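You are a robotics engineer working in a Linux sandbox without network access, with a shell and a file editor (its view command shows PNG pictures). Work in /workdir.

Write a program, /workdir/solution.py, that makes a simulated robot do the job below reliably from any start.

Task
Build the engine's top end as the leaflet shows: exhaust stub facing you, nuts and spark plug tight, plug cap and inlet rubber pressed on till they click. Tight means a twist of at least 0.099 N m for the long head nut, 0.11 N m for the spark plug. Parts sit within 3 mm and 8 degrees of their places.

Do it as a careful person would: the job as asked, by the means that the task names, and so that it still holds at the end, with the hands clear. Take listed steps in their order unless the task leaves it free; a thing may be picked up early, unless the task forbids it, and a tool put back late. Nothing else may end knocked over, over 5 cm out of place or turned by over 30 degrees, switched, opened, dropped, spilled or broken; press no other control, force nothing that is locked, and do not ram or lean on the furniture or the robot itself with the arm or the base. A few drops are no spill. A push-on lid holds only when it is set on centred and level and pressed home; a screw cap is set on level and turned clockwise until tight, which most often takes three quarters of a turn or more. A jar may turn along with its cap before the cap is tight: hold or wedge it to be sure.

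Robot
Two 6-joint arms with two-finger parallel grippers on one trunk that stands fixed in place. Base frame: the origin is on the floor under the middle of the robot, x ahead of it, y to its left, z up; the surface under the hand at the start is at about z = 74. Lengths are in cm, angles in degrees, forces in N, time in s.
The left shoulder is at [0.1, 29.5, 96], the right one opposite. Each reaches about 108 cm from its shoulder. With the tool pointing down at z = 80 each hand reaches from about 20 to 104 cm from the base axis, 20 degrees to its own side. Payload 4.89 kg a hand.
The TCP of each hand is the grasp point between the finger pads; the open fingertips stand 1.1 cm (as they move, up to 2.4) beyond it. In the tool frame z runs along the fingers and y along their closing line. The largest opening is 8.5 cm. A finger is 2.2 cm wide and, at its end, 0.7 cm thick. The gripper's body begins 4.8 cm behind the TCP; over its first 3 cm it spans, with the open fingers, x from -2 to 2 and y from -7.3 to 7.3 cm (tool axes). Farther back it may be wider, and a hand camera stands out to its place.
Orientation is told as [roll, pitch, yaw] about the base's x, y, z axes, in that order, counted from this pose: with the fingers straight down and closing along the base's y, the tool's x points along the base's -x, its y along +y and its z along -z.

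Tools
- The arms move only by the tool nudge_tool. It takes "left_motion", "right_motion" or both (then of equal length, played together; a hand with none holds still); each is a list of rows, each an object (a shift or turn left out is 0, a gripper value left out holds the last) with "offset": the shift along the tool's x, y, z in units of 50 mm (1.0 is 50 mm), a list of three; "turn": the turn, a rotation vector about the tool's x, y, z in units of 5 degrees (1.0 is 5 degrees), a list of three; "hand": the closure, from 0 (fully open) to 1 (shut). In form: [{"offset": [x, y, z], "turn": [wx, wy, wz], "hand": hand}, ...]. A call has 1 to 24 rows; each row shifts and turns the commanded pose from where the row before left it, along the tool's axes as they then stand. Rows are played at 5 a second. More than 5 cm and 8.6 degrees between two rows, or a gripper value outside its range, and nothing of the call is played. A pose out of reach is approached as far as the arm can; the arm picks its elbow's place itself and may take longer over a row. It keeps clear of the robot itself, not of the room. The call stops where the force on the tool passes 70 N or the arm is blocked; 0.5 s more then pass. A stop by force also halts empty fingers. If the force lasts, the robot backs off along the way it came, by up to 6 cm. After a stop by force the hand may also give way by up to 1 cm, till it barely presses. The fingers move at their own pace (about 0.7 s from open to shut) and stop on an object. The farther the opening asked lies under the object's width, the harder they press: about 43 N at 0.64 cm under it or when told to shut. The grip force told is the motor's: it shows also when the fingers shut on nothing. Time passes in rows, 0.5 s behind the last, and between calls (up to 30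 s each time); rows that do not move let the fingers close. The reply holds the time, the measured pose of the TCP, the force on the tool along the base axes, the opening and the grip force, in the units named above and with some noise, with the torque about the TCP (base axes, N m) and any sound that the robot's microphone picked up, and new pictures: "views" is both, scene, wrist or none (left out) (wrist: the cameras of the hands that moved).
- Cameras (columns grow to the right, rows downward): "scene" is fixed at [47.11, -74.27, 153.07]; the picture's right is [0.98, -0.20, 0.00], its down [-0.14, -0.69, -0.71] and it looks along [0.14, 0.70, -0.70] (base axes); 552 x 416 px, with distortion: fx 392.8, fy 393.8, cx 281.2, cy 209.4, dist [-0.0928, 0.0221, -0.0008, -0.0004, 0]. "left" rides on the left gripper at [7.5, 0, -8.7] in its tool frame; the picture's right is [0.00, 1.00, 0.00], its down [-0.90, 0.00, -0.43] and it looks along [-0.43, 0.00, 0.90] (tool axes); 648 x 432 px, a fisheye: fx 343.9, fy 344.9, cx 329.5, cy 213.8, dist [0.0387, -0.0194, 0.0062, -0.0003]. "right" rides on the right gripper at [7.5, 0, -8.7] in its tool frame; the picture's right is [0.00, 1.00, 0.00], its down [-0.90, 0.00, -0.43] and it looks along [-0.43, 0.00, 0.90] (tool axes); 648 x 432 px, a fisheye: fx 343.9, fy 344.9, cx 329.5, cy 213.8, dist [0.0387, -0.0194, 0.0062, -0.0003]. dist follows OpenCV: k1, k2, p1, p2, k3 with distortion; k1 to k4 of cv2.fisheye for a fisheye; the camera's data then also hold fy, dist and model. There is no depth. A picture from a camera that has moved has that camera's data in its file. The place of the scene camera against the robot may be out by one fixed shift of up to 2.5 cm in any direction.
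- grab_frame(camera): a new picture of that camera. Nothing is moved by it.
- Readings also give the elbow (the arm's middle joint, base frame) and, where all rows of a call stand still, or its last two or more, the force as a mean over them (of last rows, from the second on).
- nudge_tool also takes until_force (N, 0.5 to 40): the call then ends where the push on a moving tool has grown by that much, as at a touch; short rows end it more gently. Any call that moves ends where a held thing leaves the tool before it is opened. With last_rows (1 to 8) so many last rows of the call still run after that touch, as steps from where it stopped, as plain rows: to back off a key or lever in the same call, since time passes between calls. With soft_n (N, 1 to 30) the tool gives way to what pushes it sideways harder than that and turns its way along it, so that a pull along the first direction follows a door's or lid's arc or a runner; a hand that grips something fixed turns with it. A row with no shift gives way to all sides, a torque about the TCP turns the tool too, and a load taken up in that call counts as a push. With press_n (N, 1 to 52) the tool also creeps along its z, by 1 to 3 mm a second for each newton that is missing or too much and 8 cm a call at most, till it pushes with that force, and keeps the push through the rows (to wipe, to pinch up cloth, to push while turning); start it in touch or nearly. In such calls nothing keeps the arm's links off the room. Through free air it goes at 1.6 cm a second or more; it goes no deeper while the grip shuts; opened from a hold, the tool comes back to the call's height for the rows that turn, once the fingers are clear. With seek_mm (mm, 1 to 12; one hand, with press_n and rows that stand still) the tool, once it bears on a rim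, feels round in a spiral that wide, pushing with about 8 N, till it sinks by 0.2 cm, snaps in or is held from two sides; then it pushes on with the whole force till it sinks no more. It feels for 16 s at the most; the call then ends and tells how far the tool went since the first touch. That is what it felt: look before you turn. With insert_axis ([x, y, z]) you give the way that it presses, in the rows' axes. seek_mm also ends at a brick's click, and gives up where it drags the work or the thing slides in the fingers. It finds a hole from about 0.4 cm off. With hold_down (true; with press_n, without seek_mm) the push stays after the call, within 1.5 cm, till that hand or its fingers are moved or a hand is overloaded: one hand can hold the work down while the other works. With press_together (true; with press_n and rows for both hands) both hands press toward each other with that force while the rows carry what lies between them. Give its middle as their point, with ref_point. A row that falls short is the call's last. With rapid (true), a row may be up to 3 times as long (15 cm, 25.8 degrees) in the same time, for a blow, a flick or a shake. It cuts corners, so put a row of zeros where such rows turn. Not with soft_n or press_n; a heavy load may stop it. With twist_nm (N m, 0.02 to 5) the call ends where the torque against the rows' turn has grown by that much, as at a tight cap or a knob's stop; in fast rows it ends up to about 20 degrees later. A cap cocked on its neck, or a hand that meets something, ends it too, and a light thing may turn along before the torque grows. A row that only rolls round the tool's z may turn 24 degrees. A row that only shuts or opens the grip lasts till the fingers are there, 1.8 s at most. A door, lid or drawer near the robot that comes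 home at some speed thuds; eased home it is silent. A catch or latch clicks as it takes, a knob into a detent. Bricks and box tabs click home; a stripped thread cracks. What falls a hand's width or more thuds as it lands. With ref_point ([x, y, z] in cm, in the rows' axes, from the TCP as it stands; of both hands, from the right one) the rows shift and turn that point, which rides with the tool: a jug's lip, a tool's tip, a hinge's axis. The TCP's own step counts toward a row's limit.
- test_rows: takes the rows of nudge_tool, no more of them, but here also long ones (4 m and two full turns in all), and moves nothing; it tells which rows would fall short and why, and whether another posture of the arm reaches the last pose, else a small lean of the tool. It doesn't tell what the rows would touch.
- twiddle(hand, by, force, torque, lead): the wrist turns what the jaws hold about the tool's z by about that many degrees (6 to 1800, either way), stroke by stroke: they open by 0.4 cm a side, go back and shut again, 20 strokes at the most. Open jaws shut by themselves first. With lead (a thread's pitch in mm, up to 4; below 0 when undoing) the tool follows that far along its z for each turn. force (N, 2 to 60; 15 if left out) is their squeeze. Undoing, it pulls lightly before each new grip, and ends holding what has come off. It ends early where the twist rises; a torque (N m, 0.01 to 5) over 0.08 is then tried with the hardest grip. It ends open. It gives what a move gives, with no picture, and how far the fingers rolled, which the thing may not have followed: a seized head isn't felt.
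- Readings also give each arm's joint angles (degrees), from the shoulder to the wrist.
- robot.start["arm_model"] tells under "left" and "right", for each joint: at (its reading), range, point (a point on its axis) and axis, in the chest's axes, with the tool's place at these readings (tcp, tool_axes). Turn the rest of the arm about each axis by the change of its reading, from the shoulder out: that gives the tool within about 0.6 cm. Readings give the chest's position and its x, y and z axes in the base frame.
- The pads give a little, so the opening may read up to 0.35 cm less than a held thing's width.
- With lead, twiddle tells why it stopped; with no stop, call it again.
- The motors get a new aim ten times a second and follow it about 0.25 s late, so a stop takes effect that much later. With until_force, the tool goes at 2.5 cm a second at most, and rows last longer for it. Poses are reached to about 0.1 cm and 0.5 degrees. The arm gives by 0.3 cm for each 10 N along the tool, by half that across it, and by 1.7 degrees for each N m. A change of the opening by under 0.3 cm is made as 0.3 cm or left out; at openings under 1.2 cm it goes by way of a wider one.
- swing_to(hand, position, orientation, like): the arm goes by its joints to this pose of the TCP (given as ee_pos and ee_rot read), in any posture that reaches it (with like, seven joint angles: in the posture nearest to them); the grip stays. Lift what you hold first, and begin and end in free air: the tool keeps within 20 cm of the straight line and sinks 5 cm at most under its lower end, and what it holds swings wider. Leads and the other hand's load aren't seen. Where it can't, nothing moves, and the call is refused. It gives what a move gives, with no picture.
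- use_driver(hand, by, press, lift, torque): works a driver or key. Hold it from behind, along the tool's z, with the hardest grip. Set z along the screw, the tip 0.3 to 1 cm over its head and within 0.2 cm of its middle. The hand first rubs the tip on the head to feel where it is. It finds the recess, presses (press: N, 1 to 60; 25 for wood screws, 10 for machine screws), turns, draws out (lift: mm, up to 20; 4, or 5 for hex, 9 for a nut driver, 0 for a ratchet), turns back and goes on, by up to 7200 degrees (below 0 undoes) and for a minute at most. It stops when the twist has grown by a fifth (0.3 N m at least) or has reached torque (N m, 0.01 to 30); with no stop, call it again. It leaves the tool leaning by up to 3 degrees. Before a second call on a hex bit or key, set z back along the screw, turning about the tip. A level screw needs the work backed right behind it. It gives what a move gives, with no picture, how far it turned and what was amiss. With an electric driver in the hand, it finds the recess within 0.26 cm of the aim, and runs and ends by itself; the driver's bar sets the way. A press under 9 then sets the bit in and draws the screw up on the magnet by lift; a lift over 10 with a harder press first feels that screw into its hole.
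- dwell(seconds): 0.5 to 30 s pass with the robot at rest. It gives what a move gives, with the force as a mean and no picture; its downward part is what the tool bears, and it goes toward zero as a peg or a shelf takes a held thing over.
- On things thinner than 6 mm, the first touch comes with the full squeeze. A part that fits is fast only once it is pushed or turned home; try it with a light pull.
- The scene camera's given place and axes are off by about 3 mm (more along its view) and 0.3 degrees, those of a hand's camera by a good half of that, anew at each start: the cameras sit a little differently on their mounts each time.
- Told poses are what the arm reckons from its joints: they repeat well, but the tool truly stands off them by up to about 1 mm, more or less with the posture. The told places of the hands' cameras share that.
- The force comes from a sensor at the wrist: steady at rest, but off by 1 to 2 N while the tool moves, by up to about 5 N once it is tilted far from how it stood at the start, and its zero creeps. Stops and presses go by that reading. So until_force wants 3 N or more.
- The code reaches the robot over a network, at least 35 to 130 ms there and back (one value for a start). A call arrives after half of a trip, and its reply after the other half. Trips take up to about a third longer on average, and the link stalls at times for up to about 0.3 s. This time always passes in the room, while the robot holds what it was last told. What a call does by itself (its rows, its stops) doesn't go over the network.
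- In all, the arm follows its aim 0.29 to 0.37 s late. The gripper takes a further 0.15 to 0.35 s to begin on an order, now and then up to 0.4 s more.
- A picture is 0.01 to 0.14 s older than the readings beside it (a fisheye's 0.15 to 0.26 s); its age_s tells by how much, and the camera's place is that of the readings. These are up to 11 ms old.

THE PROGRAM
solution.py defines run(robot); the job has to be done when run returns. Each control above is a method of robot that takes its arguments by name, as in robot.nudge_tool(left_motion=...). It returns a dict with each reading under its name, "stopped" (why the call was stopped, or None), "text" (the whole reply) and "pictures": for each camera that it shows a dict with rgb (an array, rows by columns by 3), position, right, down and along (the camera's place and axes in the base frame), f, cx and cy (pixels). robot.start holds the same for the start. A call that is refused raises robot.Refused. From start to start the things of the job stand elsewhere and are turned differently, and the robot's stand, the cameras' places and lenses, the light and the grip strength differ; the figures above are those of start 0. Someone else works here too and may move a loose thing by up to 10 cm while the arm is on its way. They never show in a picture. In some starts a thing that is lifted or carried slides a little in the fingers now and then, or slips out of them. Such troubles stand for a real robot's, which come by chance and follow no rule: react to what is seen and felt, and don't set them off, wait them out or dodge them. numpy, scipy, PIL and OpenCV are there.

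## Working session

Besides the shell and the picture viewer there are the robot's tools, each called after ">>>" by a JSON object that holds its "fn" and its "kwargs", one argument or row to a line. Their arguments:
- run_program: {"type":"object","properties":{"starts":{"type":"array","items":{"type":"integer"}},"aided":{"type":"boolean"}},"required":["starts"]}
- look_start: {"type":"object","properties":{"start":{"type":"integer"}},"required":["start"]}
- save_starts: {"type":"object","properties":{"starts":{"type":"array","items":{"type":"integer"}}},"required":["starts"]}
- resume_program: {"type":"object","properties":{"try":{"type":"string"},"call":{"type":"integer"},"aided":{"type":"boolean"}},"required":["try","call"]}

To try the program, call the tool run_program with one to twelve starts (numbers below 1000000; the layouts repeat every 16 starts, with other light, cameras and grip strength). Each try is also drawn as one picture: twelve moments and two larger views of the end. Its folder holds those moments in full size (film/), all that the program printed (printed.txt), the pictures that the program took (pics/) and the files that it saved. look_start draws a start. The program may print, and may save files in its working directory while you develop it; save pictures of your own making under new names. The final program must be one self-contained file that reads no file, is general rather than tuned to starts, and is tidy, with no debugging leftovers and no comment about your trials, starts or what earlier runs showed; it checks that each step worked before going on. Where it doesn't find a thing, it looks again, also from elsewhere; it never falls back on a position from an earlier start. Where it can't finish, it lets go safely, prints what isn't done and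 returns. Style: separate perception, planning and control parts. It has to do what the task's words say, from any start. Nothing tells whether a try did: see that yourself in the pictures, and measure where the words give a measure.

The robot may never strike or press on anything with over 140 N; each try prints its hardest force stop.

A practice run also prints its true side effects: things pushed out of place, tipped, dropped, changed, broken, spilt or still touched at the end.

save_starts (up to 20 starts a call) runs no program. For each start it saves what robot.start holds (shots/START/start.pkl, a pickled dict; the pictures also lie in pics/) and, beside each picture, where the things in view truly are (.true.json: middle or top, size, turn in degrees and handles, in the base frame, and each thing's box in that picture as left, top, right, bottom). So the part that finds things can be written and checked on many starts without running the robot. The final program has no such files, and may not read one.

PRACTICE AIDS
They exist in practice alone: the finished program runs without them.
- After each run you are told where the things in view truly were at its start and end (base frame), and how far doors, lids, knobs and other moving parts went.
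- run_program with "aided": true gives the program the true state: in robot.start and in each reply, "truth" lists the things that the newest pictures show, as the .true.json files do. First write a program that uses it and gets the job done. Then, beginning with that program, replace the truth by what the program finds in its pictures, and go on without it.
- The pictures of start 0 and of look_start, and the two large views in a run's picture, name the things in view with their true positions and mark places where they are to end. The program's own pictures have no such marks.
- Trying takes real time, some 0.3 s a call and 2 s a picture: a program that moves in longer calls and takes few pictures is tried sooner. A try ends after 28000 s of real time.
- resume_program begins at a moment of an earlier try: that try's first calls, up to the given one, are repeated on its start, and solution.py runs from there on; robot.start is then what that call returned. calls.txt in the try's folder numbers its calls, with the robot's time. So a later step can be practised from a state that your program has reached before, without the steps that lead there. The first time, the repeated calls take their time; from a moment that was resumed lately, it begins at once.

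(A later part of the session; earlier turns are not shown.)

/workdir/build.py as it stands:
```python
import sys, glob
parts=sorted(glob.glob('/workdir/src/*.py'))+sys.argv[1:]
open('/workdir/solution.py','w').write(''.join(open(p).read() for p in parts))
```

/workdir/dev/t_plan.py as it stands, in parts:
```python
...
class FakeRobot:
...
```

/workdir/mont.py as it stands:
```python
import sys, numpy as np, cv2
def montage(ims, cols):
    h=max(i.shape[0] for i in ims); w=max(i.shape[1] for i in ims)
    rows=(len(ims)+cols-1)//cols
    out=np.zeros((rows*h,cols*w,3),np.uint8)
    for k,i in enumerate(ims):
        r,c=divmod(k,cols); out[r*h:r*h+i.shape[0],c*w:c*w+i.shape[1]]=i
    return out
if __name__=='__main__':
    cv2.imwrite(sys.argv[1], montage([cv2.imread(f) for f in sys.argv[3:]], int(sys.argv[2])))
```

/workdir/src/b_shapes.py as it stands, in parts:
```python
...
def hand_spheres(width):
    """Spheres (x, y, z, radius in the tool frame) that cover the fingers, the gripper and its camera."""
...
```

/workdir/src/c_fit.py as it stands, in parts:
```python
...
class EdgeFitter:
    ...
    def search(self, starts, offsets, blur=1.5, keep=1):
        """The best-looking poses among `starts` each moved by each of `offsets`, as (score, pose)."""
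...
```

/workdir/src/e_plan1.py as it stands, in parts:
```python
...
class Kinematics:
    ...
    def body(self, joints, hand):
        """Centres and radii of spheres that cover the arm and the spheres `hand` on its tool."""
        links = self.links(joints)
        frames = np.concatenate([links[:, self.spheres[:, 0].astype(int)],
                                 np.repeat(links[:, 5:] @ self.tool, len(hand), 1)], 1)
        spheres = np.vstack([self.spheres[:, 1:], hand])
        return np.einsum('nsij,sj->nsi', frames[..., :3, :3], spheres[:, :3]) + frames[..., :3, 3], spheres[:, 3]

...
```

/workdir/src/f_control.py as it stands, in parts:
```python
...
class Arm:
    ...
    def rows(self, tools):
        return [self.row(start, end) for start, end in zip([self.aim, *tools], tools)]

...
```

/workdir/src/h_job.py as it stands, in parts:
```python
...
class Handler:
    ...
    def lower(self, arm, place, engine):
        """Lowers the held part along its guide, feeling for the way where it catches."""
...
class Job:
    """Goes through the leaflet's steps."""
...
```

```bash
cd /workdir && cat dev/t_plan.py; cat dev/lib.py | head -80; cat dev/show.py; cat dev/ed.py; cat dev/mkresume.py
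```

```text
import time
exec(open('/workdir/dev/lib.py').read())
KINDS={k.name:k for k in STOCK}
class FakeRobot:
    class Refused(Exception): pass
    def __init__(self,s): self.start=pickle.load(open(f'/workdir/shots/{s}/start.pkl','rb'))
def job_at(run,n):
    s=int(run.split('start')[1]); j=Job(FakeRobot(s)); V=runviews(run,set(range(1,11))|{n}); v=V[n]; j.world.things=v.world.things
    j.world.outline=Mosaic([V[k] for k in range(1,11)],*(v.world.engine[:2,3]+Scout.AREA),74.0).table_outline(74.0)
    for a in j.crew.arms:
        q=a.kinematics.solve(v.tool)[0] if a.side==v.side else a.parked; full=np.array(j.crew.link.readings[a.side+'_joint angles'],float); full[a.kinematics.real]=q; j.crew.link.readings[a.side+'_joint angles']=full
    return j,v
def job_for(s):
    j=Job(FakeRobot(s))
    th,j.world.outline=pickle.load(open(f'/workdir/dev/world{s}.pkl','rb')); j.world.things=[Thing(KINDS[n],p) for n,p in th]
    return j
if __name__=='__main__':
  for s in map(int,sys.argv[1:]):
    j=job_for(s); w=j.world; out=[]; T0=time.time()
    for place in LEAFLET_STEPS:
        c=w.loose(place.kind)
        if not c: out.append(place.kind.name[:4]+':none'); continue
        t=c[0]; t0=time.time(); arm,grips,direct=j.plan(t,place)
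        txt=f"{place.kind.name[:6]}:{arm.side[0]}"+('%.1f/%d'%(grips[0].cost,angle_between(grips[0].tool[:3,2],-Z)) if grips else 'NOGRIP')+('' if direct else ' INDIRECT')
        w.things.remove(t); f=Thing(place.kind,w.engine@shift(*place.spot,place.seat),fitted=True); w.things.append(f)
        try:
            if place.kind is DOWEL: a,o=j.crew.best_arm(lambda arm: clear_grips(j.crew.planners(arm,[f]),seated_grips(f),arm.joints)); txt+=f'+{a.side[0]}%.1f'%o[0].cost
            if place.kind in (RUBBER,CAP): a,o=j.crew.best_arm(lambda arm: pushes_for(j.crew.planners(arm,[f]),f,arm.joints)); txt+=f'+{a.side[0]}%.1f'%o[0].cost
            if place.kind in THREADS:
                a,o=j.crew.best_arm(lambda arm: strokes_for(j.crew.planners(arm,[f]),f.pose,THREADS[place.kind],arm.joints)); txt+=f'+{a.side[0]}%.1f/%d/%d'%(o[0].cost,angle_between(o[0].grip[:3,2],-Z),o[0].sweep)
        except Setback: txt+='+FAIL'
        out.append(txt)
    print(s,'%.0fs'%(time.time()-T0),' '.join(out),flush=True)
import glob, pickle, sys
sys.path.insert(0,'/workdir')
for _f in sorted(glob.glob('/workdir/src/*.py')):
    exec(compile(open(_f).read(), _f, 'exec'))
from mont import montage
np.set_printoptions(precision=3,suppress=True,linewidth=170)
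def told_axes(p): 
    u,_,vt=np.linalg.svd(np.array([p['right'],p['down'],p['along']]).T); return u@vt
def mkview(p, tcp, w, mount=None):
    R=told_axes(p)@CAMERA_MOUNT[:3,:3].T
    tool=pose(tcp,R)
    return View(p, tool@(CAMERA_MOUNT if mount is None else mount), tool, w)
def startview(s,c,mount=None):
    d=pickle.load(open(f'/workdir/shots/{s}/start.pkl','rb'))
    return mkview(d['pictures'][c], d[c+'_ee_pos'], d[c+'_width'], mount)
def overlay(view, pts_list, zoom=4, pad=15, gamma=1.0, centre=None, half=None, flip=True):
    """pts_list: list of world point arrays"""
    uvs=[view.project(p) for p in pts_list]
    allp=np.vstack(uvs) if uvs else None
    if centre is None:
        lo=np.maximum(allp.min(0)-pad,0).astype(int); hi=np.minimum(allp.max(0)+pad,view.size).astype(int)
    else:
        c=view.project(np.array(centre,float)) if len(centre)==3 else np.array(centre)
        lo=np.maximum(c-half,0).astype(int); hi=np.minimum(c+half,view.size).astype(int)
    if (hi-lo).min()<2: return np.zeros((10,10,3),np.uint8)
    im=((view.rgb[lo[1]:hi[1],lo[0]:hi[0],::-1]/255)**gamma*255).astype(np.uint8)
    im=cv2.resize(im,None,fx=zoom,fy=zoom,interpolation=cv2.INTER_CUBIC)
    for uv,col in zip(uvs,itertools.cycle([(0,0,255),(0,255,0),(255,0,255),(255,255,0),(0,255,255)])):
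        for q in uv:
            q=((q-lo+0.5)*zoom-0.5)
            if np.abs(q).max()<5000: cv2.circle(im,(int(round(q[0]*4)),int(round(q[1]*4))),4,col,-1,cv2.LINE_AA,2)
    return np.ascontiguousarray(im[::-1,::-1]) if flip else im
def drawfit(f, place, zoom=4, **kw):
    out=[]
    for v in f.views:
        p=f.edges(v,place)[0]
        if len(p): out.append(overlay(v,[apply(v.tool@place if f.riding else place,p)],zoom,**kw))
    return out
def save(ims,cols=2,name='a'):
    cv2.imwrite(f'/workdir/v/{name}.png',montage(ims,cols))
def calib(p,tcp):
    v=mkview(p,tcp,8.53); f=EdgeFitter(open_pad_edges(),[v],riding=True,hand=False)
    g=np.array([[x,y,z] for x in np.arange(-.5,.51,.05) for y in np.arange(-.5,.51,.05) for z in (-.4,-.2,0,.2,.4)])
    r=f.refine(f.search([np.eye(4)],g,1.0)[0][1],[.3,.3,.3,.15,.15,.15],reaches=(3,2,2,1.5),about=CAMERA_MOUNT[:3,3])
    return inverse(r.pose)@CAMERA_MOUNT
def loadviews(path):
    P=pickle.load(open(path,'rb')); M={}
    for n,p in P.items():
        if p['side'] not in M and p['w']>8.4: M[p['side']]=calib(p,p['tcp'])
    return {n:mkview(p,p['tcp'],p['w'],M[p['side']]) for n,p in P.items()}
def tri(obs,flip=True):
    A=np.zeros((3,3));b=np.zeros(3)
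    for v,uv in obs:
        r=v.rays(np.array([647-uv[0],431-uv[1]] if flip else uv,float));M=np.eye(3)-np.outer(r,r);A+=M;b+=M@v.eye
    return np.linalg.solve(A,b)
def ortho(v,frame,half,res=0.02,grid=1.0,gamma=1.0):
    """frame x -> up in image, y -> left"""
    g=np.arange(half,-half,-res); G=np.stack(np.meshgrid(g,g,indexing='ij'),-1); G=np.dstack([G,np.zeros(G.shape[:2])])
    uv=v.project(apply(frame,G)).astype(np.float32)
    im=cv2.remap(v.rgb,uv,None,cv2.INTER_CUBIC)[...,::-1]; im=np.ascontiguousarray(((np.clip(im,0,255)/255)**gamma*255).astype(np.uint8))
    if grid:
        for a in np.arange(-int(half),half,grid):
            for b in np.arange(-int(half),half,grid):
                cv2.circle(im,(int(round((half-b)/res)),int(round((half-a)/res))),2 if (a==0 or b==0) else 1,(0,0,255),-1)
    return im
def fitdims(make,q,views,place,freedom,steps=6,fixed=(),reach=(3,3,2,2,1.5,1.5),**kw):
    q=dict(q); names=[k for k in q if k not in fixed]
    for it in range(steps):
        sh=make(**q); f=EdgeFitter(sh,views,**kw); r=f.refine(place,freedom,reaches=(reach[it],)*2); place=r.pose
        from scipy.spatial import cKDTree
        alts=[]
        for k in names:
            s2=make(**{**q,k:q[k]+1e-4})
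            if len(s2.points)!=len(sh.points): s2=make(**{**q,k:q[k]-1e-4}); alts.append((sh.points-s2.points)/1e-4)
            else: alts.append((s2.points-sh.points)/1e-4)
        tree=cKDTree(sh.points); A=[];D=[];W=[]
        fr=np.maximum(freedom,1e-4)*np.r_[1,1,1,np.radians([1,1,1])]
        for v in views:
            p,n,t=f.edges(v,place)
            if not len(p): continue
exec(open('/workdir/dev/lib.py').read())
ns=list(map(int,sys.argv[2].split(','))); V=runviews(sys.argv[1],set(ns)); sc=float(sys.argv[3]) if len(sys.argv)>3 else 0.75
crop=tuple(map(int,sys.argv[4].split(','))) if len(sys.argv)>4 else None
ims=[]
for n in ns:
    im=raw(V[n],scale=sc,crop=crop); cv2.putText(im,str(n),(4,16),0,0.55,(0,0,255),2); ims.append(im)
save(ims,min(len(ims),max(1,1500//ims[0].shape[1])))
def sub(path, old, new, count=1):
    path='/workdir/src/'+path if '/' not in path else path
    s=open(path).read()
    assert old in s, (path, old[:80])
    open(path,'w').write(s.replace(old,new,count))
def between(path, start, end, new):
    path='/workdir/src/'+path if '/' not in path else path
    s=open(path).read(); a=s.index(start); b=s.index(end,a+1) if end else len(s)
    open(path,'w').write(s[:a]+new+s[b:])
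"""mkresume.py RUN VIEW script.py : builds solution.py that goes on from that view's grab_frame call"""
exec(open('/workdir/dev/lib.py').read())
import os, base64, subprocess
run, n, script = sys.argv[1], int(sys.argv[2]), sys.argv[3]
folder = glob.glob(f'/workdir/runs/{run}*')[0]; s = int(folder.split('start')[1])
V = runviews(run); total = len(V); V = {k: v for k, v in V.items() if k <= n}
grabs = [l.split()[0] for l in open(folder + '/calls.txt') if 'grab_frame' in l][-total:]
st = pickle.load(open(f'/workdir/shots/{s}/start.pkl', 'rb'))
v = V[n]
mounts = {w.side: (inverse(w.tool) @ w.camera).tolist() for w in V.values()}
first = runviews([r for r in sorted(os.listdir('/workdir/runs')) if r.endswith('start%d' % s) and os.path.exists('/workdir/runs/%s/views.pkl' % r)][0], set(range(1, 60)))
mounts = {**{w.side: (inverse(w.tool) @ w.camera).tolist() for w in list(first.values())[10:]}, **mounts}
middle = v.world.engine[:3, 3]
outline = Mosaic(list(first.values())[:10], *(middle[:2] + Scout.AREA), 74.0).table_outline(74.0); print('outline', outline.round(0).tolist())
state = dict(outline=outline, start={k: st[k] for k in ('arm_model', 'chest position', 'chest axes')}, mounts=mounts, side=v.side,
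             things=[(t.kind.name, t.pose.tolist(), t.fitted) for t in v.world.things], load=v.load and (v.load[0].name, v.load[1].tolist()))
open('/workdir/dev/_state.py', 'w').write('\nSTATE = %r\n' % json.loads(json.dumps(state, default=lambda a: np.asarray(a).tolist())) + '''
def resumed(robot):
    robot.start.update(STATE['start']); job = _S['job'] = Job(robot); kinds = {k.name: k for k in STOCK}
    job.world.things = [Thing(kinds[k], np.array(p), 0.5, 0.8, f) for k, p, f in STATE['things']]
    for arm in job.crew.arms: arm.mount = np.array(STATE['mounts'][arm.side])
    job.scout.surveys = 1; job.world.outline = np.array(STATE['outline'], np.float32)
    for t in job.world.things:
        if t.fitted: job.steps.pop(0)
    return job, job.crew.arms[STATE['side'] == 'right']
def truth(name):
    return [t for t in _S['truth'] if name in t['name']]
_call2 = Link.call
def call2(self, name, **kw):
    r = _call2(self, name, **kw)
    if r.get('truth'): _S['truth'] = r['truth']['things'] if isinstance(r['truth'], dict) else r['truth']
    return r
Link.call = call2
''')
subprocess.run(['python3', '/workdir/build.py', '/workdir/dev/trace.py', '/workdir/dev/_state.py', script])
print('resume', folder.split('/')[-1], 'call', grabs[n - 1])
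```

```bash
cd /workdir && (OMP_NUM_THREADS=1 timeout 570 python3 dev/t_plan.py 1 3 5 6 8 10 12 > /tmp/p1.txt 2>&1 & OMP_NUM_THREADS=1 timeout 570 python3 dev/t_plan.py 14 16 18 20 23 25 27 > /tmp/p2.txt 2>&1; wait); cat /tmp/p1.txt /tmp/p2.txt | cut -c1-330
```

```text
1 51s inlet :r0.2/18+r0.1 dowel:l1.0/23+l0.8 dowel:r1.1/24+r1.0 green :l1.1/0 barrel:l0.2/0 copper:l1.2/0 head:l0.2/9 washer:r1.0/14 washer:r1.2/14 washer:r1.9/14 washer:r1.0/0 head n:r0.2/30+l0.1/0/120 head n:r1.9/29+r1.0/21/120 head n:r0.3/29+l0.5/0/120 head n:lNOGRIP INDIRECT+l0.1/0/120 spark :l0.2/29+l0.6/0/120 plug c:r0.3/1
3 54s inlet :l0.2/20+r0.1 dowel:r1.1/24+l0.8 dowel:r1.1/24+r0.9 green :l1.1/0 barrel:l0.1/0 copper:l1.1/0 head:l0.1/0 washer:r1.1/13 washer:r1.7/14 washer:r1.7/14 washer:r1.1/0 head n:r0.3/29+l0.1/0/120 head n:l0.5/30+l0.2/0/120 head n:r0.3/30+l0.1/0/120 head n:r0.4/30+l0.1/0/120 spark :r0.2/30+l0.5/0/120 plug c:r0.3/30+l0.4
5 30s inlet :r0.3/15+r0.4 dowel:l1.0/31+l0.8 dowel:r1.3/24+r1.3 green :l1.4/0 barrel:l0.7/9 copper:l1.3/0 head:l0.3/19 washer:r1.3/13 washer:r2.0/26 washer:r2.4/26 washer:r1.1/14 head n:r0.2/29+l0.3/0/120 head n:r1.8/24 INDIRECT+r1.7/29/90 head n:r0.3/30+l1.4/29/120 head n:r2.5/23 INDIRECT+r0.9/21/120 spark :r0.2/29+l1.7/29/120 
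6 77s inlet :r0.1/0+r0.0 dowel:r1.1/11+l0.8 dowel:r0.8/30+r0.9 green :l1.2/0 barrel:l0.1/0 copper:l1.2/0 head:l0.1/0 washer:r0.9/0 washer:r0.9/0 washer:r0.8/0 washer:r0.9/0 head n:r0.2/29+l0.0/0/120 head n:l0.2/30+l0.1/0/120 head n:r0.7/13+l0.0/0/120 head n:l0.3/30+l0.0/0/120 spark :r0.6/20+l0.5/0/120 plug c:r0.3/30+l0.1
8 62s inlet :r0.1/0+r0.1 dowel:r1.1/23+l0.8 dowel:r1.1/24+r0.9 green :l1.1/0 barrel:l0.1/0 copper:l1.1/0 head:l0.1/0 washer:r0.9/0 washer:r0.9/0 washer:r1.0/13 washer:r0.9/0 head n:r0.2/29+l0.0/0/120 head n:r1.5/20+l0.2/0/120 head n:r0.3/29+l0.1/0/120 head n:r0.4/30+l0.1/0/120 spark :r0.2/29+l0.5/0/120 plug c:l0.3/29+l0.4
10 55s inlet :r0.1/0+r0.1 dowel:l0.9/19+l0.8 dowel:r1.1/23+r0.9 green :l1.1/0 barrel:l0.1/0 copper:l1.1/0 head:l0.1/0 washer:r1.0/0 washer:r1.0/0 washer:r1.1/13 washer:r0.9/0 head n:r0.2/29+l0.0/0/120 head n:r1.2/10+l0.1/0/120 head n:r0.3/29+l0.1/0/120 head n:l0.3/29+l0.1/0/120 spark :r0.2/30+l0.5/0/120 plug c:r0.3/29+l0.4
12 52s inlet :r0.1/0+r0.1 dowel:r1.0/24+l0.8 dowel:r1.0/24+r0.9 green :l1.1/0 barrel:l0.1/0 copper:l1.1/0 head:l0.1/0 washer:r1.0/14 washer:r1.0/14 washer:r1.0/14 washer:r1.0/0 head n:r0.2/30+l0.0/0/120 head n:l0.2/29+l0.1/0/120 head n:r0.3/30+l0.1/0/120 head n:r0.4/29+l0.1/0/120 spark :r0.2/29+l0.5/0/120 plug c:r1.4/23+l0.4
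14 81s inlet :r0.1/0+r0.0 dowel:l1.0/24+l0.8 dowel:r1.0/24+r0.8 green :l1.1/0 barrel:l0.1/0 copper:l1.1/0 head:l0.1/0 washer:r1.1/0 washer:r1.0/13 washer:r1.0/14 washer:r1.0/14 head n:r0.2/30+l0.0/0/120 head n:l0.2/30+r0.1/0/120 head n:r1.8/36 INDIRECT+l0.0/0/120 head n:r0.4/30+l0.0/0/120 spark :r1.6/32+l0.4/0/120 plug c:r0.5/19
16 69s inlet :r0.1/0+l0.1 dowel:r1.2/28+l0.8 dowel:r1.0/24+r0.9 green :l1.2/0 barrel:l0.1/0 copper:l1.1/0 head:l0.1/0 washer:r1.1/14 washer:r1.1/14 washer:r1.2/13 washer:r1.1/14 head n:r0.2/29+l0.0/0/120 head n:l0.2/29+l0.1/0/120 head n:r0.3/29+l0.1/0/120 head n:r0.7/39+l0.0/0/120 spark :l1.5/24 INDIRECT+l0.5/0/120 plug c:r0.3/3
18 55s inlet :r0.2/30+r0.1 dowel:r1.1/24+l0.8 dowel:r0.8/29+r0.9 green :l1.2/0 barrel:l0.1/0 copper:l1.2/0 head:l0.1/0 washer:r1.0/0 washer:r1.1/14 washer:r1.1/14 washer:r1.0/0 head n:r0.3/29+l0.1/0/120 head n:r0.4/30+l0.2/0/120 head n:l1.1/17+l0.1/0/120 head n:r0.4/29+l0.1/0/120 spark :l1.0/23+l0.5/0/120 plug c:r0.9/32+l0.4
20 67s inlet :r0.2/15+r0.1 dowel:l1.7/36 INDIRECT+l0.8 dowel:r0.8/30+r0.9 green :l1.0/0 barrel:l0.1/0 copper:l1.1/0 head:l0.1/0 washer:r1.0/0 washer:r1.0/0 washer:r1.0/13 washer:r1.3/0 head n:r0.2/29+l0.0/0/120 head n:l0.2/29+l0.2/0/120 head n:r0.3/29+l0.1/0/120 head n:r0.4/29+l0.1/0/120 spark :r0.2/30+l0.5/0/120 plug c:r0.6/39+
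23 51s inlet :r0.2/22+r0.1 dowel:l1.1/51+l0.8 dowel:r1.1/23+r0.9 green :l1.1/0 barrel:l0.1/0 copper:l1.2/0 head:l0.1/0 washer:r1.1/14 washer:r1.2/14 washer:r1.1/13 washer:r1.1/13 head n:r0.2/30+l0.0/0/120 head n:l0.6/28+l0.2/0/120 head n:r0.7/30+l0.1/0/120 head n:r1.0/10+l0.1/0/120 spark :r0.7/20+l0.5/0/120 plug c:r0.7/29+l0.4
25 54s inlet :r0.1/0+r0.1 dowel:r1.1/24+l0.8 dowel:r1.0/23+r0.9 green :l1.0/0 barrel:l0.1/0 copper:l1.1/0 head:l0.1/0 washer:r0.9/0 washer:r1.1/0 washer:r1.1/14 washer:r0.9/0 head n:r1.5/30+l0.0/0/120 head n:l0.2/29+l0.2/0/120 head n:r0.5/30+l0.1/0/120 head n:r0.4/29+l0.1/0/120 spark :r1.8/9 INDIRECT+l0.5/0/120 plug c:r0.6/30+l0
27 51s inlet :r0.1/0+r0.1 dowel:r1.1/24+l0.8 dowel:r1.1/24+r0.9 green :l1.0/0 barrel:l0.1/0 copper:l1.0/0 head:l0.1/0 washer:r0.9/0 washer:r1.0/0 washer:r1.1/14 washer:r1.0/0 head n:r2.0/36 INDIRECT+l0.0/0/120 head n:r0.4/30+l0.2/0/120 head n:r2.5/39+l0.1/0/120 head n:r4.6/48 INDIRECT+l0.1/0/120 spark :l1.8/15+l0.5/0/120 plug c:
```

```bash
cd /workdir && grep -n "robot's body\|   route" runs/029_start46/log.txt | cut -c1-420 | head -8; grep -l "robot's body" runs/*/log.txt; python3 - <<'E'
import pickle,numpy as np
d=pickle.load(open('/workdir/shots/46/start.pkl','rb'))
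m=d['arm_model']['right']; print(m['range'], m['at']); print(np.round(m['point'],1).tolist())
E
```

```text
40:  50  117.7    route [[-15.0, 51.0, 63.0, 113.0, 90.0, 134.0], [11.0, 20.0, 86.0, 106.0, 90.0, 11.0], [11.0, 24.0, 93.0, 117.0, 90.0, 11.0]] target [ 64.5  -16.89  92.73] z[-0. -0. -1.] y-180 at [ 75.36 -27.6   94.86] z[-0.   -0.01 -1.  ] y121 [  1.   32.2  77.1 109.1  90.4  59.6]
90: 117  269.6    route [[41.0, 40.0, 91.0, 133.0, 122.0, -93.0], [41.0, 29.0, 83.0, 113.0, 122.0, -93.0], [34.0, 22.0, 76.0, 105.0, 122.0, -103.0], [34.0, 25.0, 85.0, 116.0, 122.0, -103.0]] target [ 61.02  -3.64 102.61] z[ 0.38 -0.38 -0.85] y-45 at [56.62  3.05 94.53] z[ 0.37 -0.38 -0.85] y-46 [ 41.2  31.3  85.3 118.4 122.1 -93.3]
146: 185  437.2    route [[18.0, 21.0, 132.0, 175.0, 97.0, -163.0], [18.0, -6.0, 113.0, 130.0, 97.0, -163.0], [7.0, 25.0, 78.0, 100.0, 66.0, 82.0]] target [ 67.58 -10.72 102.62] z[-0.11  0.39 -0.91] y105 at [ 55.37 -14.78 107.54] z[ 0.29  0.07 -0.95] y-52 [  15.5    0.6  105.5  123.3   90.7 -114.1]
157: 207  510.0    . r 23  [48.2   3.23 89.62] w 8.51 g 0.0 F [-0.6  0.7 -0.8] Tz -0.12 right hand out of reach, approached as far as the arm can: row 14 (row 14: the arm would meet the robot's body; short by 0.3 cm and 3.0 degrees)
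159: 207  510.0    route [[44.0, 29.0, 110.0, 152.0, 126.0, -74.0], [54.0, 35.0, 98.0, 129.0, 149.0, -142.0], [54.0, 43.0, 99.0, 138.0, 149.0, -142.0]] target [47.88  4.07 82.38] z[ 0.67 -0.53 -0.52] y33 at [48.2   3.23 89.62] z[ 0.65 -0.51 -0.56] y22 [  53.1   34.4  100.1  132.4  145.8 -132.4]
165: 217  540.8    . r 20  [50.92  2.22 87.11] w 8.51 g 0.1 F [-0.2  0.5 -0.6] Tz -0.14 right hand out of reach, approached as far as the arm can: row 16 (row 16: the arm would meet the robot's body; short by 1.7 cm and 0.0 degrees)
167: 217  540.8    route [[40.0, 29.0, 129.0, 196.0, 116.0, -149.0], [43.0, 28.0, 101.0, 143.0, 148.0, -163.0], [54.0, 43.0, 99.0, 138.0, 149.0, -142.0]] target [47.88  4.07 82.38] z[ 0.67 -0.53 -0.52] y33 at [50.92  2.22 87.11] z[ 0.67 -0.53 -0.52] y33 [  51.2   38.9   99.9  139.2  148.6 -147.5]
173: 227  572.2    . r 20  [51.02  2.06 87.26] w 8.51 g 0.0 F [-0.7  0.4 -0.8] Tz -0.07 right hand out of reach, approached as far as the arm can: row 16 (row 16: the arm would meet the robot's body; short by 1.9 cm and 0.0 degrees)
runs/029_start46/log.txt
[[-170.0, 170.0], [-95.0, 112.0], [0.0, 0.0], [2.0, 164.0], [-66.0, 273.0], [-170.0, 170.0], [-175.0, 175.0]] [-21.4, -2.44, 0.0, 99.7, 97.28, 90.03, -21.38]
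[[6.0, -42.0, 0.0], [11.0, -29.2, 0.0], [11.0, -29.2, 0.0], [4.6, -40.7, 42.5], [40.8, -54.9, 37.5], [45.4, -43.0, 37.5], [54.7, -46.7, 27.5]]
```

```bash
cd /workdir && cat src/b_shapes.py
```

```text
# ======================================================================================
# What the hand and the things of the job look like
# ======================================================================================

DOWN = pose(axes=np.diag([-1.0, 1.0, -1.0]))
CAMERA_MOUNT = pose((7.5, 0, -8.7)) @ turn(Y, -25.5) @ turn(Z, 90)
FULL_OPENING = 8.53


def fingertip(width):
    """How far the fingertips stand beyond the TCP at this opening."""
    return float(np.interp(width, [0, 1.7, 2.5, 3.4, 4.25, 5.4, 6.44, 7.5, 8.53],
                           [2.42, 2.44, 2.41, 2.35, 2.26, 2.08, 1.85, 1.53, 1.1]))


def open_pad_edges():
    """The sharp edges of the fully open fingers, against which a hand camera's seat is measured."""
    lines = []
    for s in (-1, 1):
        lines += [Line((1.1, s * 4.421, -2.5), (1.1, s * 4.421, 0.6), X, s * Y, -1),
                  Line((1.1, s * 4.935, -2.5), (1.1, s * 4.935, -0.4), X, s * Y, 1),
                  Line((1.1, s * 4.515, -2.584), (1.1, s * 4.815, -2.584), X, -Z, 1),
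                  Line((-1.1, s * 4.275, -2.3), (-1.1, s * 4.275, 0.6), X, -s * Y, -1),
                  Line((-0.7, s * 4.265, 1.153), (0.7, s * 4.265, 1.153), X, Z, -1),
                  Line((1.0, s * 4.315, 0.964), (1.0, s * 4.515, 0.964), X, Z, -1)]
    return Shape(lines, 0.05)


@functools.lru_cache(maxsize=None)
def hand_shape(width):
    """The fingers, their links and the gripper's body as the hand's own camera sees them."""
    tip, half = fingertip(width), width / 2
    pieces = [Prism(rectangle(-2.0, 2.0, -7.3, 7.3), -9.0, -5.6, edges='')]
    for s in (-1, 1):
        pieces += [Prism(rectangle(-1.1, 1.1, *sorted((s * half, s * (half + 0.75)))), tip - 3.75, tip, edges=''),
                   Prism(rectangle(-0.8, 0.8, *sorted((s * half, s * (half + 1.4)))), tip - 4.5, tip - 0.6, edges=''),
                   Prism(rectangle(-1.95, 1.95, *sorted((s * (half + 0.2), s * (half + 3.4)))), -8.0, tip - 3.7, edges='')]
    return Shape(pieces)


def hand_spheres(width):
    """Spheres (x, y, z, radius in the tool frame) that cover the fingers, the gripper and its camera."""
    tip, half = fingertip(width), width / 2
    finger = [(x, half + 0.38, tip - 0.38 - 0.7 * k, 0.38) for x in (-0.72, 0, 0.72) for k in range(5)]
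    finger += [(x, half + y, tip, 0.0) for x in (-1.1, 1.1) for y in (0, 0.75)]
    finger += [(0, half + 0.7, tip - 1.4, 0.8), (0, half + 0.9, tip - 2.6, 0.95), (0, half + 1.4, tip - 4.0, 1.3),
               (0, half + 2.4, tip - 5.2, 1.3), (0, 5.7, -6.9, 1.4), (0, 5.6, -8.6, 1.4)]
    finger += [(x, (half + 0.75) * k + 1.3 * (1 - k), (tip - 4.45) * k - 7.7 * (1 - k), 0.8)
               for x in (-1.2, 1.2) for k in (1, 0.7, 0.4)]
    finger += [(0, 1.3, -6.8, 2.0), (0, 3.6, -7.3, 2.0)]
    body = [(0, 0, -11.2, 4.0), (0, 0, -14.5, 4.2), (0, 0, -17.5, 4.2), (-3.9, 0, -10, 2.0), (4.5, 0, -10.5, 2.0), (7.9, 0, -9.7, 2.4)]
    return np.array(finger + [(x, -y, z, r) for x, y, z, r in finger] + body, float)


STUDS = [(-2.9, 2.9), (2.9, -2.9), (2.9, 2.9), (-2.9, -2.9)]
DOWEL_STUDS = STUDS[:2]
STUD_TOP, DECK, PISTON_TOP = 23.67, 13.8, 18.65
SPIGOT, SPIGOT_TOP, SPIGOT_FOOT = (0.0, -9.82), 13.19, 12.0
PLATE_TOP, BOARD_TOP, RAIL_TOP = 0.78, 0.9, 1.7
PLATE = rectangle(-6.03, 6.03, -14.87, 7.85)
SLAB, RAIL = rectangle(-14.52, 14.52, -12, 12), -4.02
WASHER_SPOTS = (-8.25, -2.75, 2.75, 8.25)
LEAFLET_LEAN = 61.6


def engine_shape():
    """The crankcase on its plate; the origin is on the table under the piston."""
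    def along_x(y, z):
        return shift(0, y, z) @ turn(Y, 90)
    pieces = [Prism(rounded_square(8.84, 1.0), DECK - 0.6, DECK, edges='t'),
              Prism(circle(1.96), DECK, PISTON_TOP, edges='ts'),
              Prism(circle(1.05, *SPIGOT), SPIGOT_FOOT, SPIGOT_TOP, edges='ts'), Mark(circle(0.86, *SPIGOT), SPIGOT_TOP),
              Prism(circle(2.05, *SPIGOT), SPIGOT_FOOT - 1.5, SPIGOT_FOOT, edges=''),
              Prism(PLATE, 0, PLATE_TOP, edges='t'),
              Prism(rectangle(-4.1, 4.1, -4.1, 4.1), 8, DECK - 0.6, edges=''),
              Prism(circle(5.8), -4.0, 4.0, place=along_x(0, 7.13), edges='s'),
              Prism(circle(4.4), -4.95, 4.95, place=along_x(0, 7.13), edges='tb', tone=-1),
              Prism(circle(4.6), -3.4, 3.4, place=along_x(-8.67, 6.68))]
    for stud in STUDS:
        pieces += [Prism(circle(0.37, *stud, 16), DECK, STUD_TOP - 0.35, edges='s'),
                   Prism(circle(0.37, *stud, 16), STUD_TOP - 0.35, STUD_TOP, taper=0.81, edges='ts')]
    pieces += [Prism(rectangle(-4.65, 4.65, y - 0.7, y + 0.7), PLATE_TOP, 4.05, edges='') for y in (-9.95, 3.05)]
    bolts = [Prism(circle(5.6, corners=12), -4.4, 4.4, place=along_x(0, 7.13)),
             Prism(circle(4.2, corners=12), -3.85, 3.85, place=along_x(-8.67, 6.68))]
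    bolts += [Prism(circle(0.55, x, y, 6), PLATE_TOP, 1.25) for x in (-5.05, 5.05) for y in (-13.9, 6.9)]
    return Shape(pieces, guards=bolts)


def board_shape():
    """The board with the washers' rail, a block and some pegs."""
    pegs = [(3.0, y, 0.28) for y in WASHER_SPOTS] + [(-10.45, 2.9, 0.28), (-10.45, 8.4, 0.28), (10.55, 2.0, 0.45)]
    return Shape([Prism(SLAB, 0, BOARD_TOP, edges='t'),
                  Prism(rectangle(RAIL - 0.39, RAIL + 0.39, -10, 10), BOARD_TOP, RAIL_TOP, edges='t'),
                  Prism(rectangle(9.3, 11.8, 7.25, 9.75), BOARD_TOP, 2.5, edges='ts'), Mark(circle(0.71, 10.55, 8.5), 2.5)]
                 + [Prism(circle(r, x, y, 8), BOARD_TOP, RAIL_TOP, edges='') for x, y, r in pegs], 0.5)


def rack_shape():
    return Shape([Prism(rectangle(-6, 6, -13.5, 13.5), 0, BOARD_TOP, edges='t')]
                 + [Prism(rectangle(x - 0.38, x + 0.38, -12.5, 12.5), BOARD_TOP, RAIL_TOP, edges='t') for x in (-1.6, 1.6)], 0.5)


def leaflet_shape():
    """The leaflet on its stand; the origin is the middle of its lower edge."""
    return Shape([Prism(rectangle(0, 30.6, -21.2, 21.2), -6, 0, place=turn(Y, -LEAFLET_LEAN), tone=1, edges='t')], 1.0)


def gasket_shape(side, bore, hole, tone):
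    return Shape([Prism(rounded_square(side, 1.0), 0, 0.2, tone=tone, edges='t'), Mark(circle(bore), 0.2, -tone)]
                 + [Mark(circle(hole, *stud), 0.2) for stud in STUDS])


def barrel_shape():
    stub = shift(z=2.7) @ turn(Y, -90)
    return Shape([Prism(rounded_square(8.05, 1.05), 6.65, 6.8, tone=1, edges='t'), Mark(circle(2.0), 6.8),
                  Prism(rounded_square(9.6, 1.27), 0.2, 6.65, edges='t'),
                  Prism(circle(1.65), 6.7, 7.3, place=stub), Prism(circle(1.35), 4.8, 6.7, place=stub, edges='s')]
                 + [Mark(circle(0.58, *stud), 6.8) for stud in STUDS])


def head_shape():
    pieces = [Prism(rounded_square(9.6, 1.2), 0, 1.2), Prism(circle(1.4), 1.2, 2.56, edges='ts'), Mark(circle(0.71), 2.56)]
    pieces += [Mark(circle(0.44, *stud), 1.2) for stud in STUDS]
    for s in (-1, 1):
        fins = [rectangle(-3.67, 3.67, s * 4.5 - 0.12, s * 4.5 + 0.12)]
        fins += [rectangle(*sorted((s * 2.0, s * 4.68)), y - 0.12, y + 0.12) for y in (-1.2, 0, 1.2)]
        pieces += [Prism(fin, 1.2, 2.54, edges='ts') for fin in fins]
    return Shape(pieces)


def tube_shape(outline, bore, height, tone, squash=(1, 1)):
    inner = circle(bore) * squash
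    return Shape([Prism(outline * squash, 0, height, tone=tone), Mark(inner, height, 0), Mark(inner, 0, 0, facing=-1)], 0.1)


def washer_shape():
    return Shape([Prism(circle(0.89), 0, 0.2, edges='t'), Mark(circle(0.45), 0.2, 0)], 0.1)


def cap_shape():
    return Shape([Prism(circle(1.03), 0, 4.24, tone=1, edges='bs'), Mark(circle(0.63), 0, facing=-1),
                  Prism(circle(1.03), 4.24, 4.8, taper=0.54, tone=1, edges='ts')], 0.1)


def plug_shape():
    return Shape([Prism(circle(0.5), 0, 0.3, taper=1.32, edges='bs'), Prism(circle(0.66), 0.3, 1.2, edges='s'),
                  Prism(circle(0.95), 1.2, 1.65, edges='bs'), Prism(hexagon(2.1), 1.65, 2.6),
                  Prism(circle(0.57), 2.6, 5.2, tone=1, edges='ts'), Prism(circle(0.15, corners=12), 5.2, 5.9, edges='ts')], 0.1)


def lying(length, radius):
    """The pose of a rod that lies along x, from the spot under its middle."""
    return shift(z=radius) @ turn(Y, 90) @ shift(z=-length / 2)


@dataclass(frozen=True, eq=False)
class Kind:
    """A sort of thing. Its origin is the middle of the end that goes on first, and z points up once it is fitted."""
    name: str
    shape: Shape
    cue: callable                     # how like it a colour (light, red, yellow) is, from 0 to 1
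    patch: np.ndarray                 # the outline of that colour from above ...
    patch_height: float               # ... at this height
    yaws: range                       # the turns in which that outline is tried
    period: float = 360.0             # the thing looks the same when turned by this much
    height: float = 0.0               # given for the parts
    radius: float = 0.0               # given for the small parts, which may lie on their sides
    tint: tuple = (0.33, 0.34, 0.33)  # the colour channel in which its edges' tones hold
    hole: float = 0.0                 # the radius of a hole in the patch
    rigour: int = 1                   # how much its edges count against its colour

    @property
    def little(self):
        return np.ptp(self.shape.box, axis=0).max() < 7

    @property
    def flat(self):
        return 0 < self.height < 0.5


def blue(light, red, yellow):
    return ramp(-red - yellow, 0.25, 0.5)


def wooden(light, red, yellow):
    return ramp(np.maximum(yellow, -red), 0.05, 0.14) * ramp(light, -0.15, 0.05)


def bright(light, red, yellow):
    return ramp(light, 0.1, 0.5) * ramp(-yellow, -0.12, 0.02)


def steely(light, red, yellow):
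    return ramp(light - 2 * yellow, -0.2, 0.6)


def dark(light, red, yellow):
    return ramp(-light, 0.1, 0.8) * ramp(yellow, -0.28, -0.14)


def speck(light, red, yellow):
    dents = cv2.morphologyEx(light, cv2.MORPH_BLACKHAT, cv2.getStructuringElement(cv2.MORPH_ELLIPSE, (17, 17)))
    return ramp(cv2.dilate(dents, np.ones((3, 3))), 0.1, 0.7) * ramp(yellow, -0.32, -0.18)


def green(light, red, yellow):
    return ramp(0.7 * yellow - red, 0.2, 0.4)


def coppery(light, red, yellow):
    orange = ramp(red, 0.14, 0.3) * ramp(yellow - red, -0.15, 0)
    return np.maximum(orange, ramp(light - yellow, 0.1, 0.5) * ramp(red, -0.03, 0.01))


def greyish(light, red, yellow):
    return (np.abs(light) < 0.4) & (np.abs(red) < 0.06) & (np.abs(yellow) < 0.08)


def brassy(light, red, yellow):
    return ramp(yellow - 1.5 * np.maximum(red - 0.12, 0), 0.24, 0.45)


def scarlet(light, red, yellow):
    return ramp(red, 0.45, 0.7)


ROUND, SQUARE, OBLONG, HALF_TURN, FACING = range(1), range(0, 90, 6), range(0, 180, 15), range(0, 180, 4), range(-20, 21, 4)
ENGINE = Kind('crankcase', engine_shape(), blue, PLATE, PLATE_TOP, FACING)
LEAFLET = Kind('leaflet', leaflet_shape(), bright, rectangle(0, 2, -21.2, 21.2), 0.3, FACING)
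BOARD = Kind('washer board', board_shape(), wooden, SLAB, BOARD_TOP, HALF_TURN)
RACK = Kind('gasket rack', rack_shape(), wooden, rectangle(-6, 6, -13.5, 13.5), BOARD_TOP, HALF_TURN, 180)
GREEN = Kind('green gasket', gasket_shape(8.8, 2.15, 0.635, 1), green, rounded_square(8.8, 1), 0.2, SQUARE, 90, 0.2, 0, (-1, 1, 0))
COPPER = Kind('copper gasket', gasket_shape(8.0, 2.05, 0.446, 0), coppery, rounded_square(8, 1), 0.2, SQUARE, 90, 0.2)
BARREL = Kind('barrel', barrel_shape(), bright, rounded_square(8.05, 1), 6.8, SQUARE, 360, 6.8)
HEAD = Kind('head', head_shape(), bright, rounded_square(9.6, 1.2), 1.2, SQUARE, 180, 2.56)
WASHER = Kind('washer', washer_shape(), steely, circle(0.8), 0.2, ROUND, 1, 0.2, hole=0.45, rigour=2)
RUBBER = Kind('inlet rubber', tube_shape(circle(1.8), 1.23, 3.0, -1), dark, circle(1.8), 1.8, ROUND, 1, 3.0, 1.8)
SQUEEZED_RUBBER = tube_shape(circle(1.8), 1.23, 3.0, -1, (1, 0.89))
DOWEL = Kind('dowel', tube_shape(circle(0.59), 0.425, 1.6, 0), speck, circle(0.7), 0.7, ROUND, 1, 1.6, 0.59)
NUT = Kind('head nut', tube_shape(hexagon(1.3), 0.4, 2.8, 1), brassy, rectangle(-1.4, 1.4, -0.7, 0.7), 0.7, OBLONG, 60,
           2.8, 0.65, (0.5, 0.5, -1))
PLUG = Kind('spark plug', plug_shape(), bright, rectangle(-1.7, 1.7, -0.6, 0.6), 1.1, OBLONG, 60, 5.9, 1.05)
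CAP = Kind('plug cap', cap_shape(), scarlet, rectangle(-2.4, 2.4, -1, 1), 1.1, OBLONG, 1, 4.8, 1.03, (1, -0.5, -0.5))


@dataclass(frozen=True, eq=False)
class Place:
    """Where a part belongs on the crankcase. The heights are those of the part's foot."""
    kind: Kind
    spot: tuple
    entry: float     # here it meets what guides it
    release: float   # here it is let go
    seat: float      # here it is home
    slack: float     # this much above `release` it is as good as down


MIDDLE = (0.0, 0.0)
LEAFLET_STEPS = [Place(RUBBER, SPIGOT, SPIGOT_TOP, SPIGOT_FOOT, SPIGOT_FOOT, 0.75),
                 *(Place(DOWEL, stud, STUD_TOP, 14.7, 13.3, 0.5) for stud in DOWEL_STUDS),
                 Place(GREEN, MIDDLE, STUD_TOP, PISTON_TOP + 0.45, DECK, 0.5),
                 Place(BARREL, MIDDLE, STUD_TOP, 13.9, 14.0, 0.5),
                 Place(COPPER, MIDDLE, STUD_TOP, 21.15, 20.8, 0.3),
                 Place(HEAD, MIDDLE, STUD_TOP, 20.9, 21.0, 0.4),
                 *(Place(WASHER, stud, STUD_TOP, 22.85, 22.2, 0.25) for stud in STUDS),
                 *(Place(NUT, stud, STUD_TOP, 22.9, 22.4, 0.45) for stud in STUDS),
                 Place(PLUG, MIDDLE, 23.56, 22.6, 22.36, 0.65),
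                 Place(CAP, MIDDLE, 28.26, 25.0, 25.0, 1.5)]
```

```bash
cd /workdir && cat > dev/x30.py <<'E'


def run(robot):
    import re
    job = Job(robot); arm = job.crew.arms[1]; K = arm.kinematics; q0 = arm.joints
    def probe(q):
        q = np.array(q, float)
        tools = list(K.tools(np.linspace(q0, q, 25)[1:]))
        try: r = robot.test_rows(right_motion=arm.rows(tools))
        except robot.Refused as e: return 'R:' + str(e)[:60], ''
        t = r['text']
        m = re.search(r"[Rr]ows? (\d+)[^\n]*?body", t)
        return ('B%s' % m[1] if m else 'x' if 'short' in t and 'none' not in t.lower() and 'no row' not in t.lower() else '.'), t
    print(probe([54, 43, 99, 138, 149, -142])[1][:600]); print(probe([0, 20, 99, 118, 90, 0])[1][:300])
    for q1 in (-10, 54):
        for q5 in (22, 35, 135, 148, 158):
            print(q1, q5, ' '.join(probe([q1, 30, 99, 130, q5, q6])[0] for q6 in range(-160, 161, 40)))
    for q2, q3 in ((43, 99), (20, 125), (10, 140), (30, 70)):
        print('trunk', q2, q3, ' '.join(probe([q1, q2, q3, q2 + q3, 90, 0])[0] for q1 in (40, 50, 55, 60, 65, 70, 80, 90)))
    for q3 in (100, 130):
        print('q4', q3, ' '.join(probe([-10, 10, q3, q4, 90, q6])[0] for q4 in (60, 90, 170, 200, 230) for q6 in (-170, 0)))
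E
python3 build.py dev/x30.py
```

```text
(no output)
```

>>> {"fn": "run_program", "kwargs": {
  "starts": [46],
  "aided": true
}}

```text
start 46: the program ran to its end; ended at 20 s after 144 calls; force stops 0; side effects: none; picture: runs/030_start46/film.png
truly, at the start (base frame, cm): green base gasket middle [72.9, 11.4, 75.8], turned -95.0 degrees; copper head gasket middle [74.1, 25.3, 75.8], turned -95.0 degrees; cylinder barrel middle [46.8, -2.9, 77.4], turned -128.0 degrees; cylinder head middle [48.4, 26.0, 75.3], turned 37.0 degrees; dowel sleeve middle [56.8, 2.2, 74.8], turned -152.0 degrees; dowel sleeve middle [52.7, -16.4, 74.8], turned -54.0 degrees; head washer middle [54.6, -34.6, 75.8], turned -95.0 degrees; head washer middle [54.1, -40.1, 75.8], turned -95.0 degrees; head washer middle [53.6, -45.6, 75.8], turned -95.0 degrees; head washer middle [53.1, -51.1, 75.8], turned -95.0 degrees; long head nut middle [63.8, -23.1, 74.6], turned -104.0 degrees; long head nut middle [74.8, -16.8, 74.6], turned -108.0 degrees; long head nut middle [75.4, -5.7, 74.6], turned -31.0 degrees; long head nut middle [44.4, -18.5, 74.6], turned -52.0 degrees; spark plug middle [41.7, -33.8, 75.0], turned -63.0 degrees; red plug cap middle [45.1, -44.0, 75.9], turned -148.0 degrees
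truly, at the end (base frame, cm): green base gasket middle [72.9, 11.4, 75.8], turned -95.0 degrees; copper head gasket middle [74.1, 25.3, 75.8], turned -95.0 degrees; cylinder barrel middle [46.8, -2.9, 77.4], turned -128.0 degrees; cylinder head middle [48.4, 26.0, 75.3], turned 37.0 degrees; dowel sleeve middle [56.8, 2.2, 74.8], turned -152.0 degrees; dowel sleeve middle [52.7, -16.4, 74.8], turned -54.0 degrees; head washer middle [54.6, -34.6, 75.8], turned -95.0 degrees; head washer middle [54.1, -40.1, 75.8], turned -95.0 degrees; head washer middle [53.6, -45.6, 75.8], turned -95.0 degrees; head washer middle [53.1, -51.1, 75.8], turned -95.0 degrees; long head nut middle [63.8, -23.1, 74.6], turned -104.0 degrees; long head nut middle [74.8, -16.8, 74.6], turned -108.0 degrees; long head nut middle [75.4, -5.7, 74.6], turned -31.0 degrees; long head nut middle [44.4, -18.5, 74.6], turned -52.0 degrees; spark plug middle [41.7, -33.8, 75.0], turned -63.0 degrees; red plug cap middle [45.1, -44.0, 75.9], turned -148.0 degrees
right hand would fall short: row 23, 24 (row 23: the arm would meet the robot's body; short by 1.4 cm and 4.0 degrees; no clear posture reaches the last pose from here; it does with the tool turned by [11.0, 7.0, 7.0] degrees about the base axes)
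every row is in reach
-10 22 . . . . . . . . .
-10 35 . . . . . . . . .
-10 135 . . . . . . . . .
-10 148 . B24 . . . B24 . . .
-10 158 B21 B21 B24 . . B22 B21 . .
54 22 x x x x x x x x x
54 35 x x x x x x x x x
54 135 x x x x x x x x x
54 148 x x x x x x x x x
54 158 x x x x x x x x x
trunk 43 99 . . . . x x x x
trunk 20 125 . . . B24 B23 B23 B23 B23
trunk 10 140 . B24 B23 B23 B23 B23 B23 B22
trunk 30 70 x x x x x x x x
q4 100 . . . . . . . . . .
q4 130 . . . . . . . . . .
```

```bash
cd /workdir && cat > /tmp/a.py <<'E'
import sys; sys.argv=['x']
exec(open('/workdir/dev/t_plan.py').read().split("if __name__")[0])
j=Job(FakeRobot(46)); arm=j.crew.arms[1]; K=arm.kinematics; q0=arm.joints
print(K.points.round(1), j.crew.link.readings['chest position'])
for q,row in (((55,20,125,145),24),((60,20,125,145),24),((65,20,125,145),23),((90,20,125,145),23),((40,10,140,150),24),((50,10,140,150),24),((60,10,140,150),23),((90,10,140,150),22),((60,43,99,142),24)):
    qq=q0+(np.r_[q,90,0]-q0)*row/24
    c,r=K.body(qq,hand_spheres(8.5)); c=c[0]
    i=np.argsort(np.linalg.norm(c[:,:2],axis=1)-r)[:2]
    print(q,row,K.tools(qq)[0][:3,3].round(0),[(c[k].round(0).tolist(),r[k],round(np.linalg.norm(c[k,:2])-r[k],1)) for k in i])
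E
python3 /tmp/a.py
```

```text
[[  6.  -42.   96. ]
 [ 11.1 -29.2  96. ]
 [  4.6 -40.7 138.5]
 [ 40.8 -54.9 133.5]
 [ 45.4 -43.1 133.5]
 [ 54.7 -46.7 123.5]] [0.02, -0.01, 96.0]
(55, 20, 125, 145) 24 [22.  4. 80.] [([15.0, -6.0, 104.0], np.float64(5.2), np.float64(10.9)), ([17.0, -3.0, 104.0], np.float64(5.2), np.float64(11.9))]
(60, 20, 125, 145) 24 [18.  5. 80.] [([12.0, -5.0, 104.0], np.float64(5.2), np.float64(7.7)), ([13.0, -2.0, 104.0], np.float64(5.2), np.float64(8.4))]
(65, 20, 125, 145) 23 [17.  6. 81.] [([11.0, -5.0, 105.0], np.float64(5.2), np.float64(6.9)), ([13.0, -2.0, 105.0], np.float64(5.2), np.float64(7.6))]
(90, 20, 125, 145) 23 [-3.  6. 81.] [([-1.0, -4.0, 105.0], np.float64(5.6), np.float64(-1.7)), ([-4.0, 0.0, 105.0], np.float64(5.2), np.float64(-1.2))]
(40, 10, 140, 150) 24 [26. -8. 80.] [([16.0, -16.0, 104.0], np.float64(5.2), np.float64(17.6)), ([19.0, -14.0, 104.0], np.float64(5.2), np.float64(18.1))]
(50, 10, 140, 150) 24 [20. -5. 80.] [([14.0, -12.0, 104.0], np.float64(5.2), np.float64(13.0)), ([14.0, -1.0, 84.0], np.float64(1.3), np.float64(13.2))]
(60, 10, 140, 150) 23 [16. -3. 81.] [([10.0, 1.0, 85.0], np.float64(1.3), np.float64(8.8)), ([11.0, 0.0, 87.0], np.float64(1.4), np.float64(9.5))]
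(90, 10, 140, 150) 22 [-1. -2. 81.] [([-1.0, -2.0, 101.0], np.float64(4.9), np.float64(-3.1)), ([-1.0, -2.0, 105.0], np.float64(4.9), np.float64(-3.1))]
(60, 43, 99, 142) 24 [26. 19. 72.] [([8.0, -10.0, 127.0], np.float64(8.0), np.float64(4.5)), ([4.0, -16.0, 119.0], np.float64(8.0), np.float64(8.6))]
```

```bash
cd /workdir && grep -h -i "leant\|leans" runs/*/log.txt runs/*/printed.txt | cut -c1-330 | head -5; cat runs/02[19]*/log.txt | grep SETBACK | sed 's/.*SETBACK//' | sed 's/[0-9.]\+//g' | cut -c1-90 | sort | uniq -c | sort -rn | head -30
```

```text
 512 1094.3    . l 3  [ 71.52 -19.96  80.33] w 3.04 g 0.0 F [-0.7 -0.5  1.9] Tz 0.08 the left forearm leant on something, up to 44 N | hardest press of base, trunk or arm so far: 34 N
 513 1095.3    . l 2  [ 71.31 -20.13  79.73] w 3.04 g 0.0 F [-0.6 -0.6  1.5] Tz 0.08 the left forearm leant on something, up to 44 N | hardest press of base, trunk or arm so far: 35 N
 514 1096.4    . l 2  [ 71.29 -20.12  79.69] w 3.04 g 0.0 F [-0.8 -0.9  1.4] Tz 0.09 the left forearm leant on something, up to 23 N | hardest press of base, trunk or arm so far: 35 N
 515 1097.5    . l 2  [ 71.18 -20.32  79.75] w 3.04 g 0.1 F [-0.7 -0.8  1.3] Tz 0.06 the left forearm leant on something, up to 30 N | hardest press of base, trunk or arm so far: 35 N
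 516 1100.6    . l 7 {'until_force': 5} [ 70.36 -20.5   79.81] w 3.04 g 0.1 F [-0.7 -0.8  1.1] Tz 0.07 the left forearm leant on something, up to 81 N | hardest press of base, trunk or arm so far: 80 N | stopped in row 6 (left hand): the arm was blocked (forearm on something outside); the commanded pose is now the measured one
     34  the right arm did not get through (dropped on purpose)
     29  neither hand gets to the part
     21  the left arm did not get through (dropped on purpose)
     16  the fingers met something on their way down
     15  the dowel is not where it seemed to be
     14  the washer is not where it seemed to be
      9  the fingers missed the flats
      9  the barrel is not where it seemed to be
      9  no head nut was found
      9  no green gasket was found
      8  the green gasket is not where it seemed to be
      7  the right arm did not get through (stopped in row  (right hand): the held thing left the 
      5  the right arm did not get through (None)
      5  the left arm did not get through (stopped in row  (left hand): the held thing left the to
      5  the head nut is not where it seemed to be
      4  the washer can only be held in the wrong way
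      4  the fingers missed the washer
      3  the washer slipped out
      3  the left arm has no free way
      3  the head nut slipped out
      2  the inlet rubber slipped out
      2  the inlet rubber is not where it seemed to be
      2  the head slipped out
      2  the fingers missed the inlet rubber
      1  the spark plug keeps sliding in the fingers
      1  the spark plug is not where it seemed to be
      1  the right arm has no free way
      1  the left arm did not get through (stopped in row  (left hand): the force on the tool pass
      1  the head is not where it seemed to be
      1  the head does not go on
```

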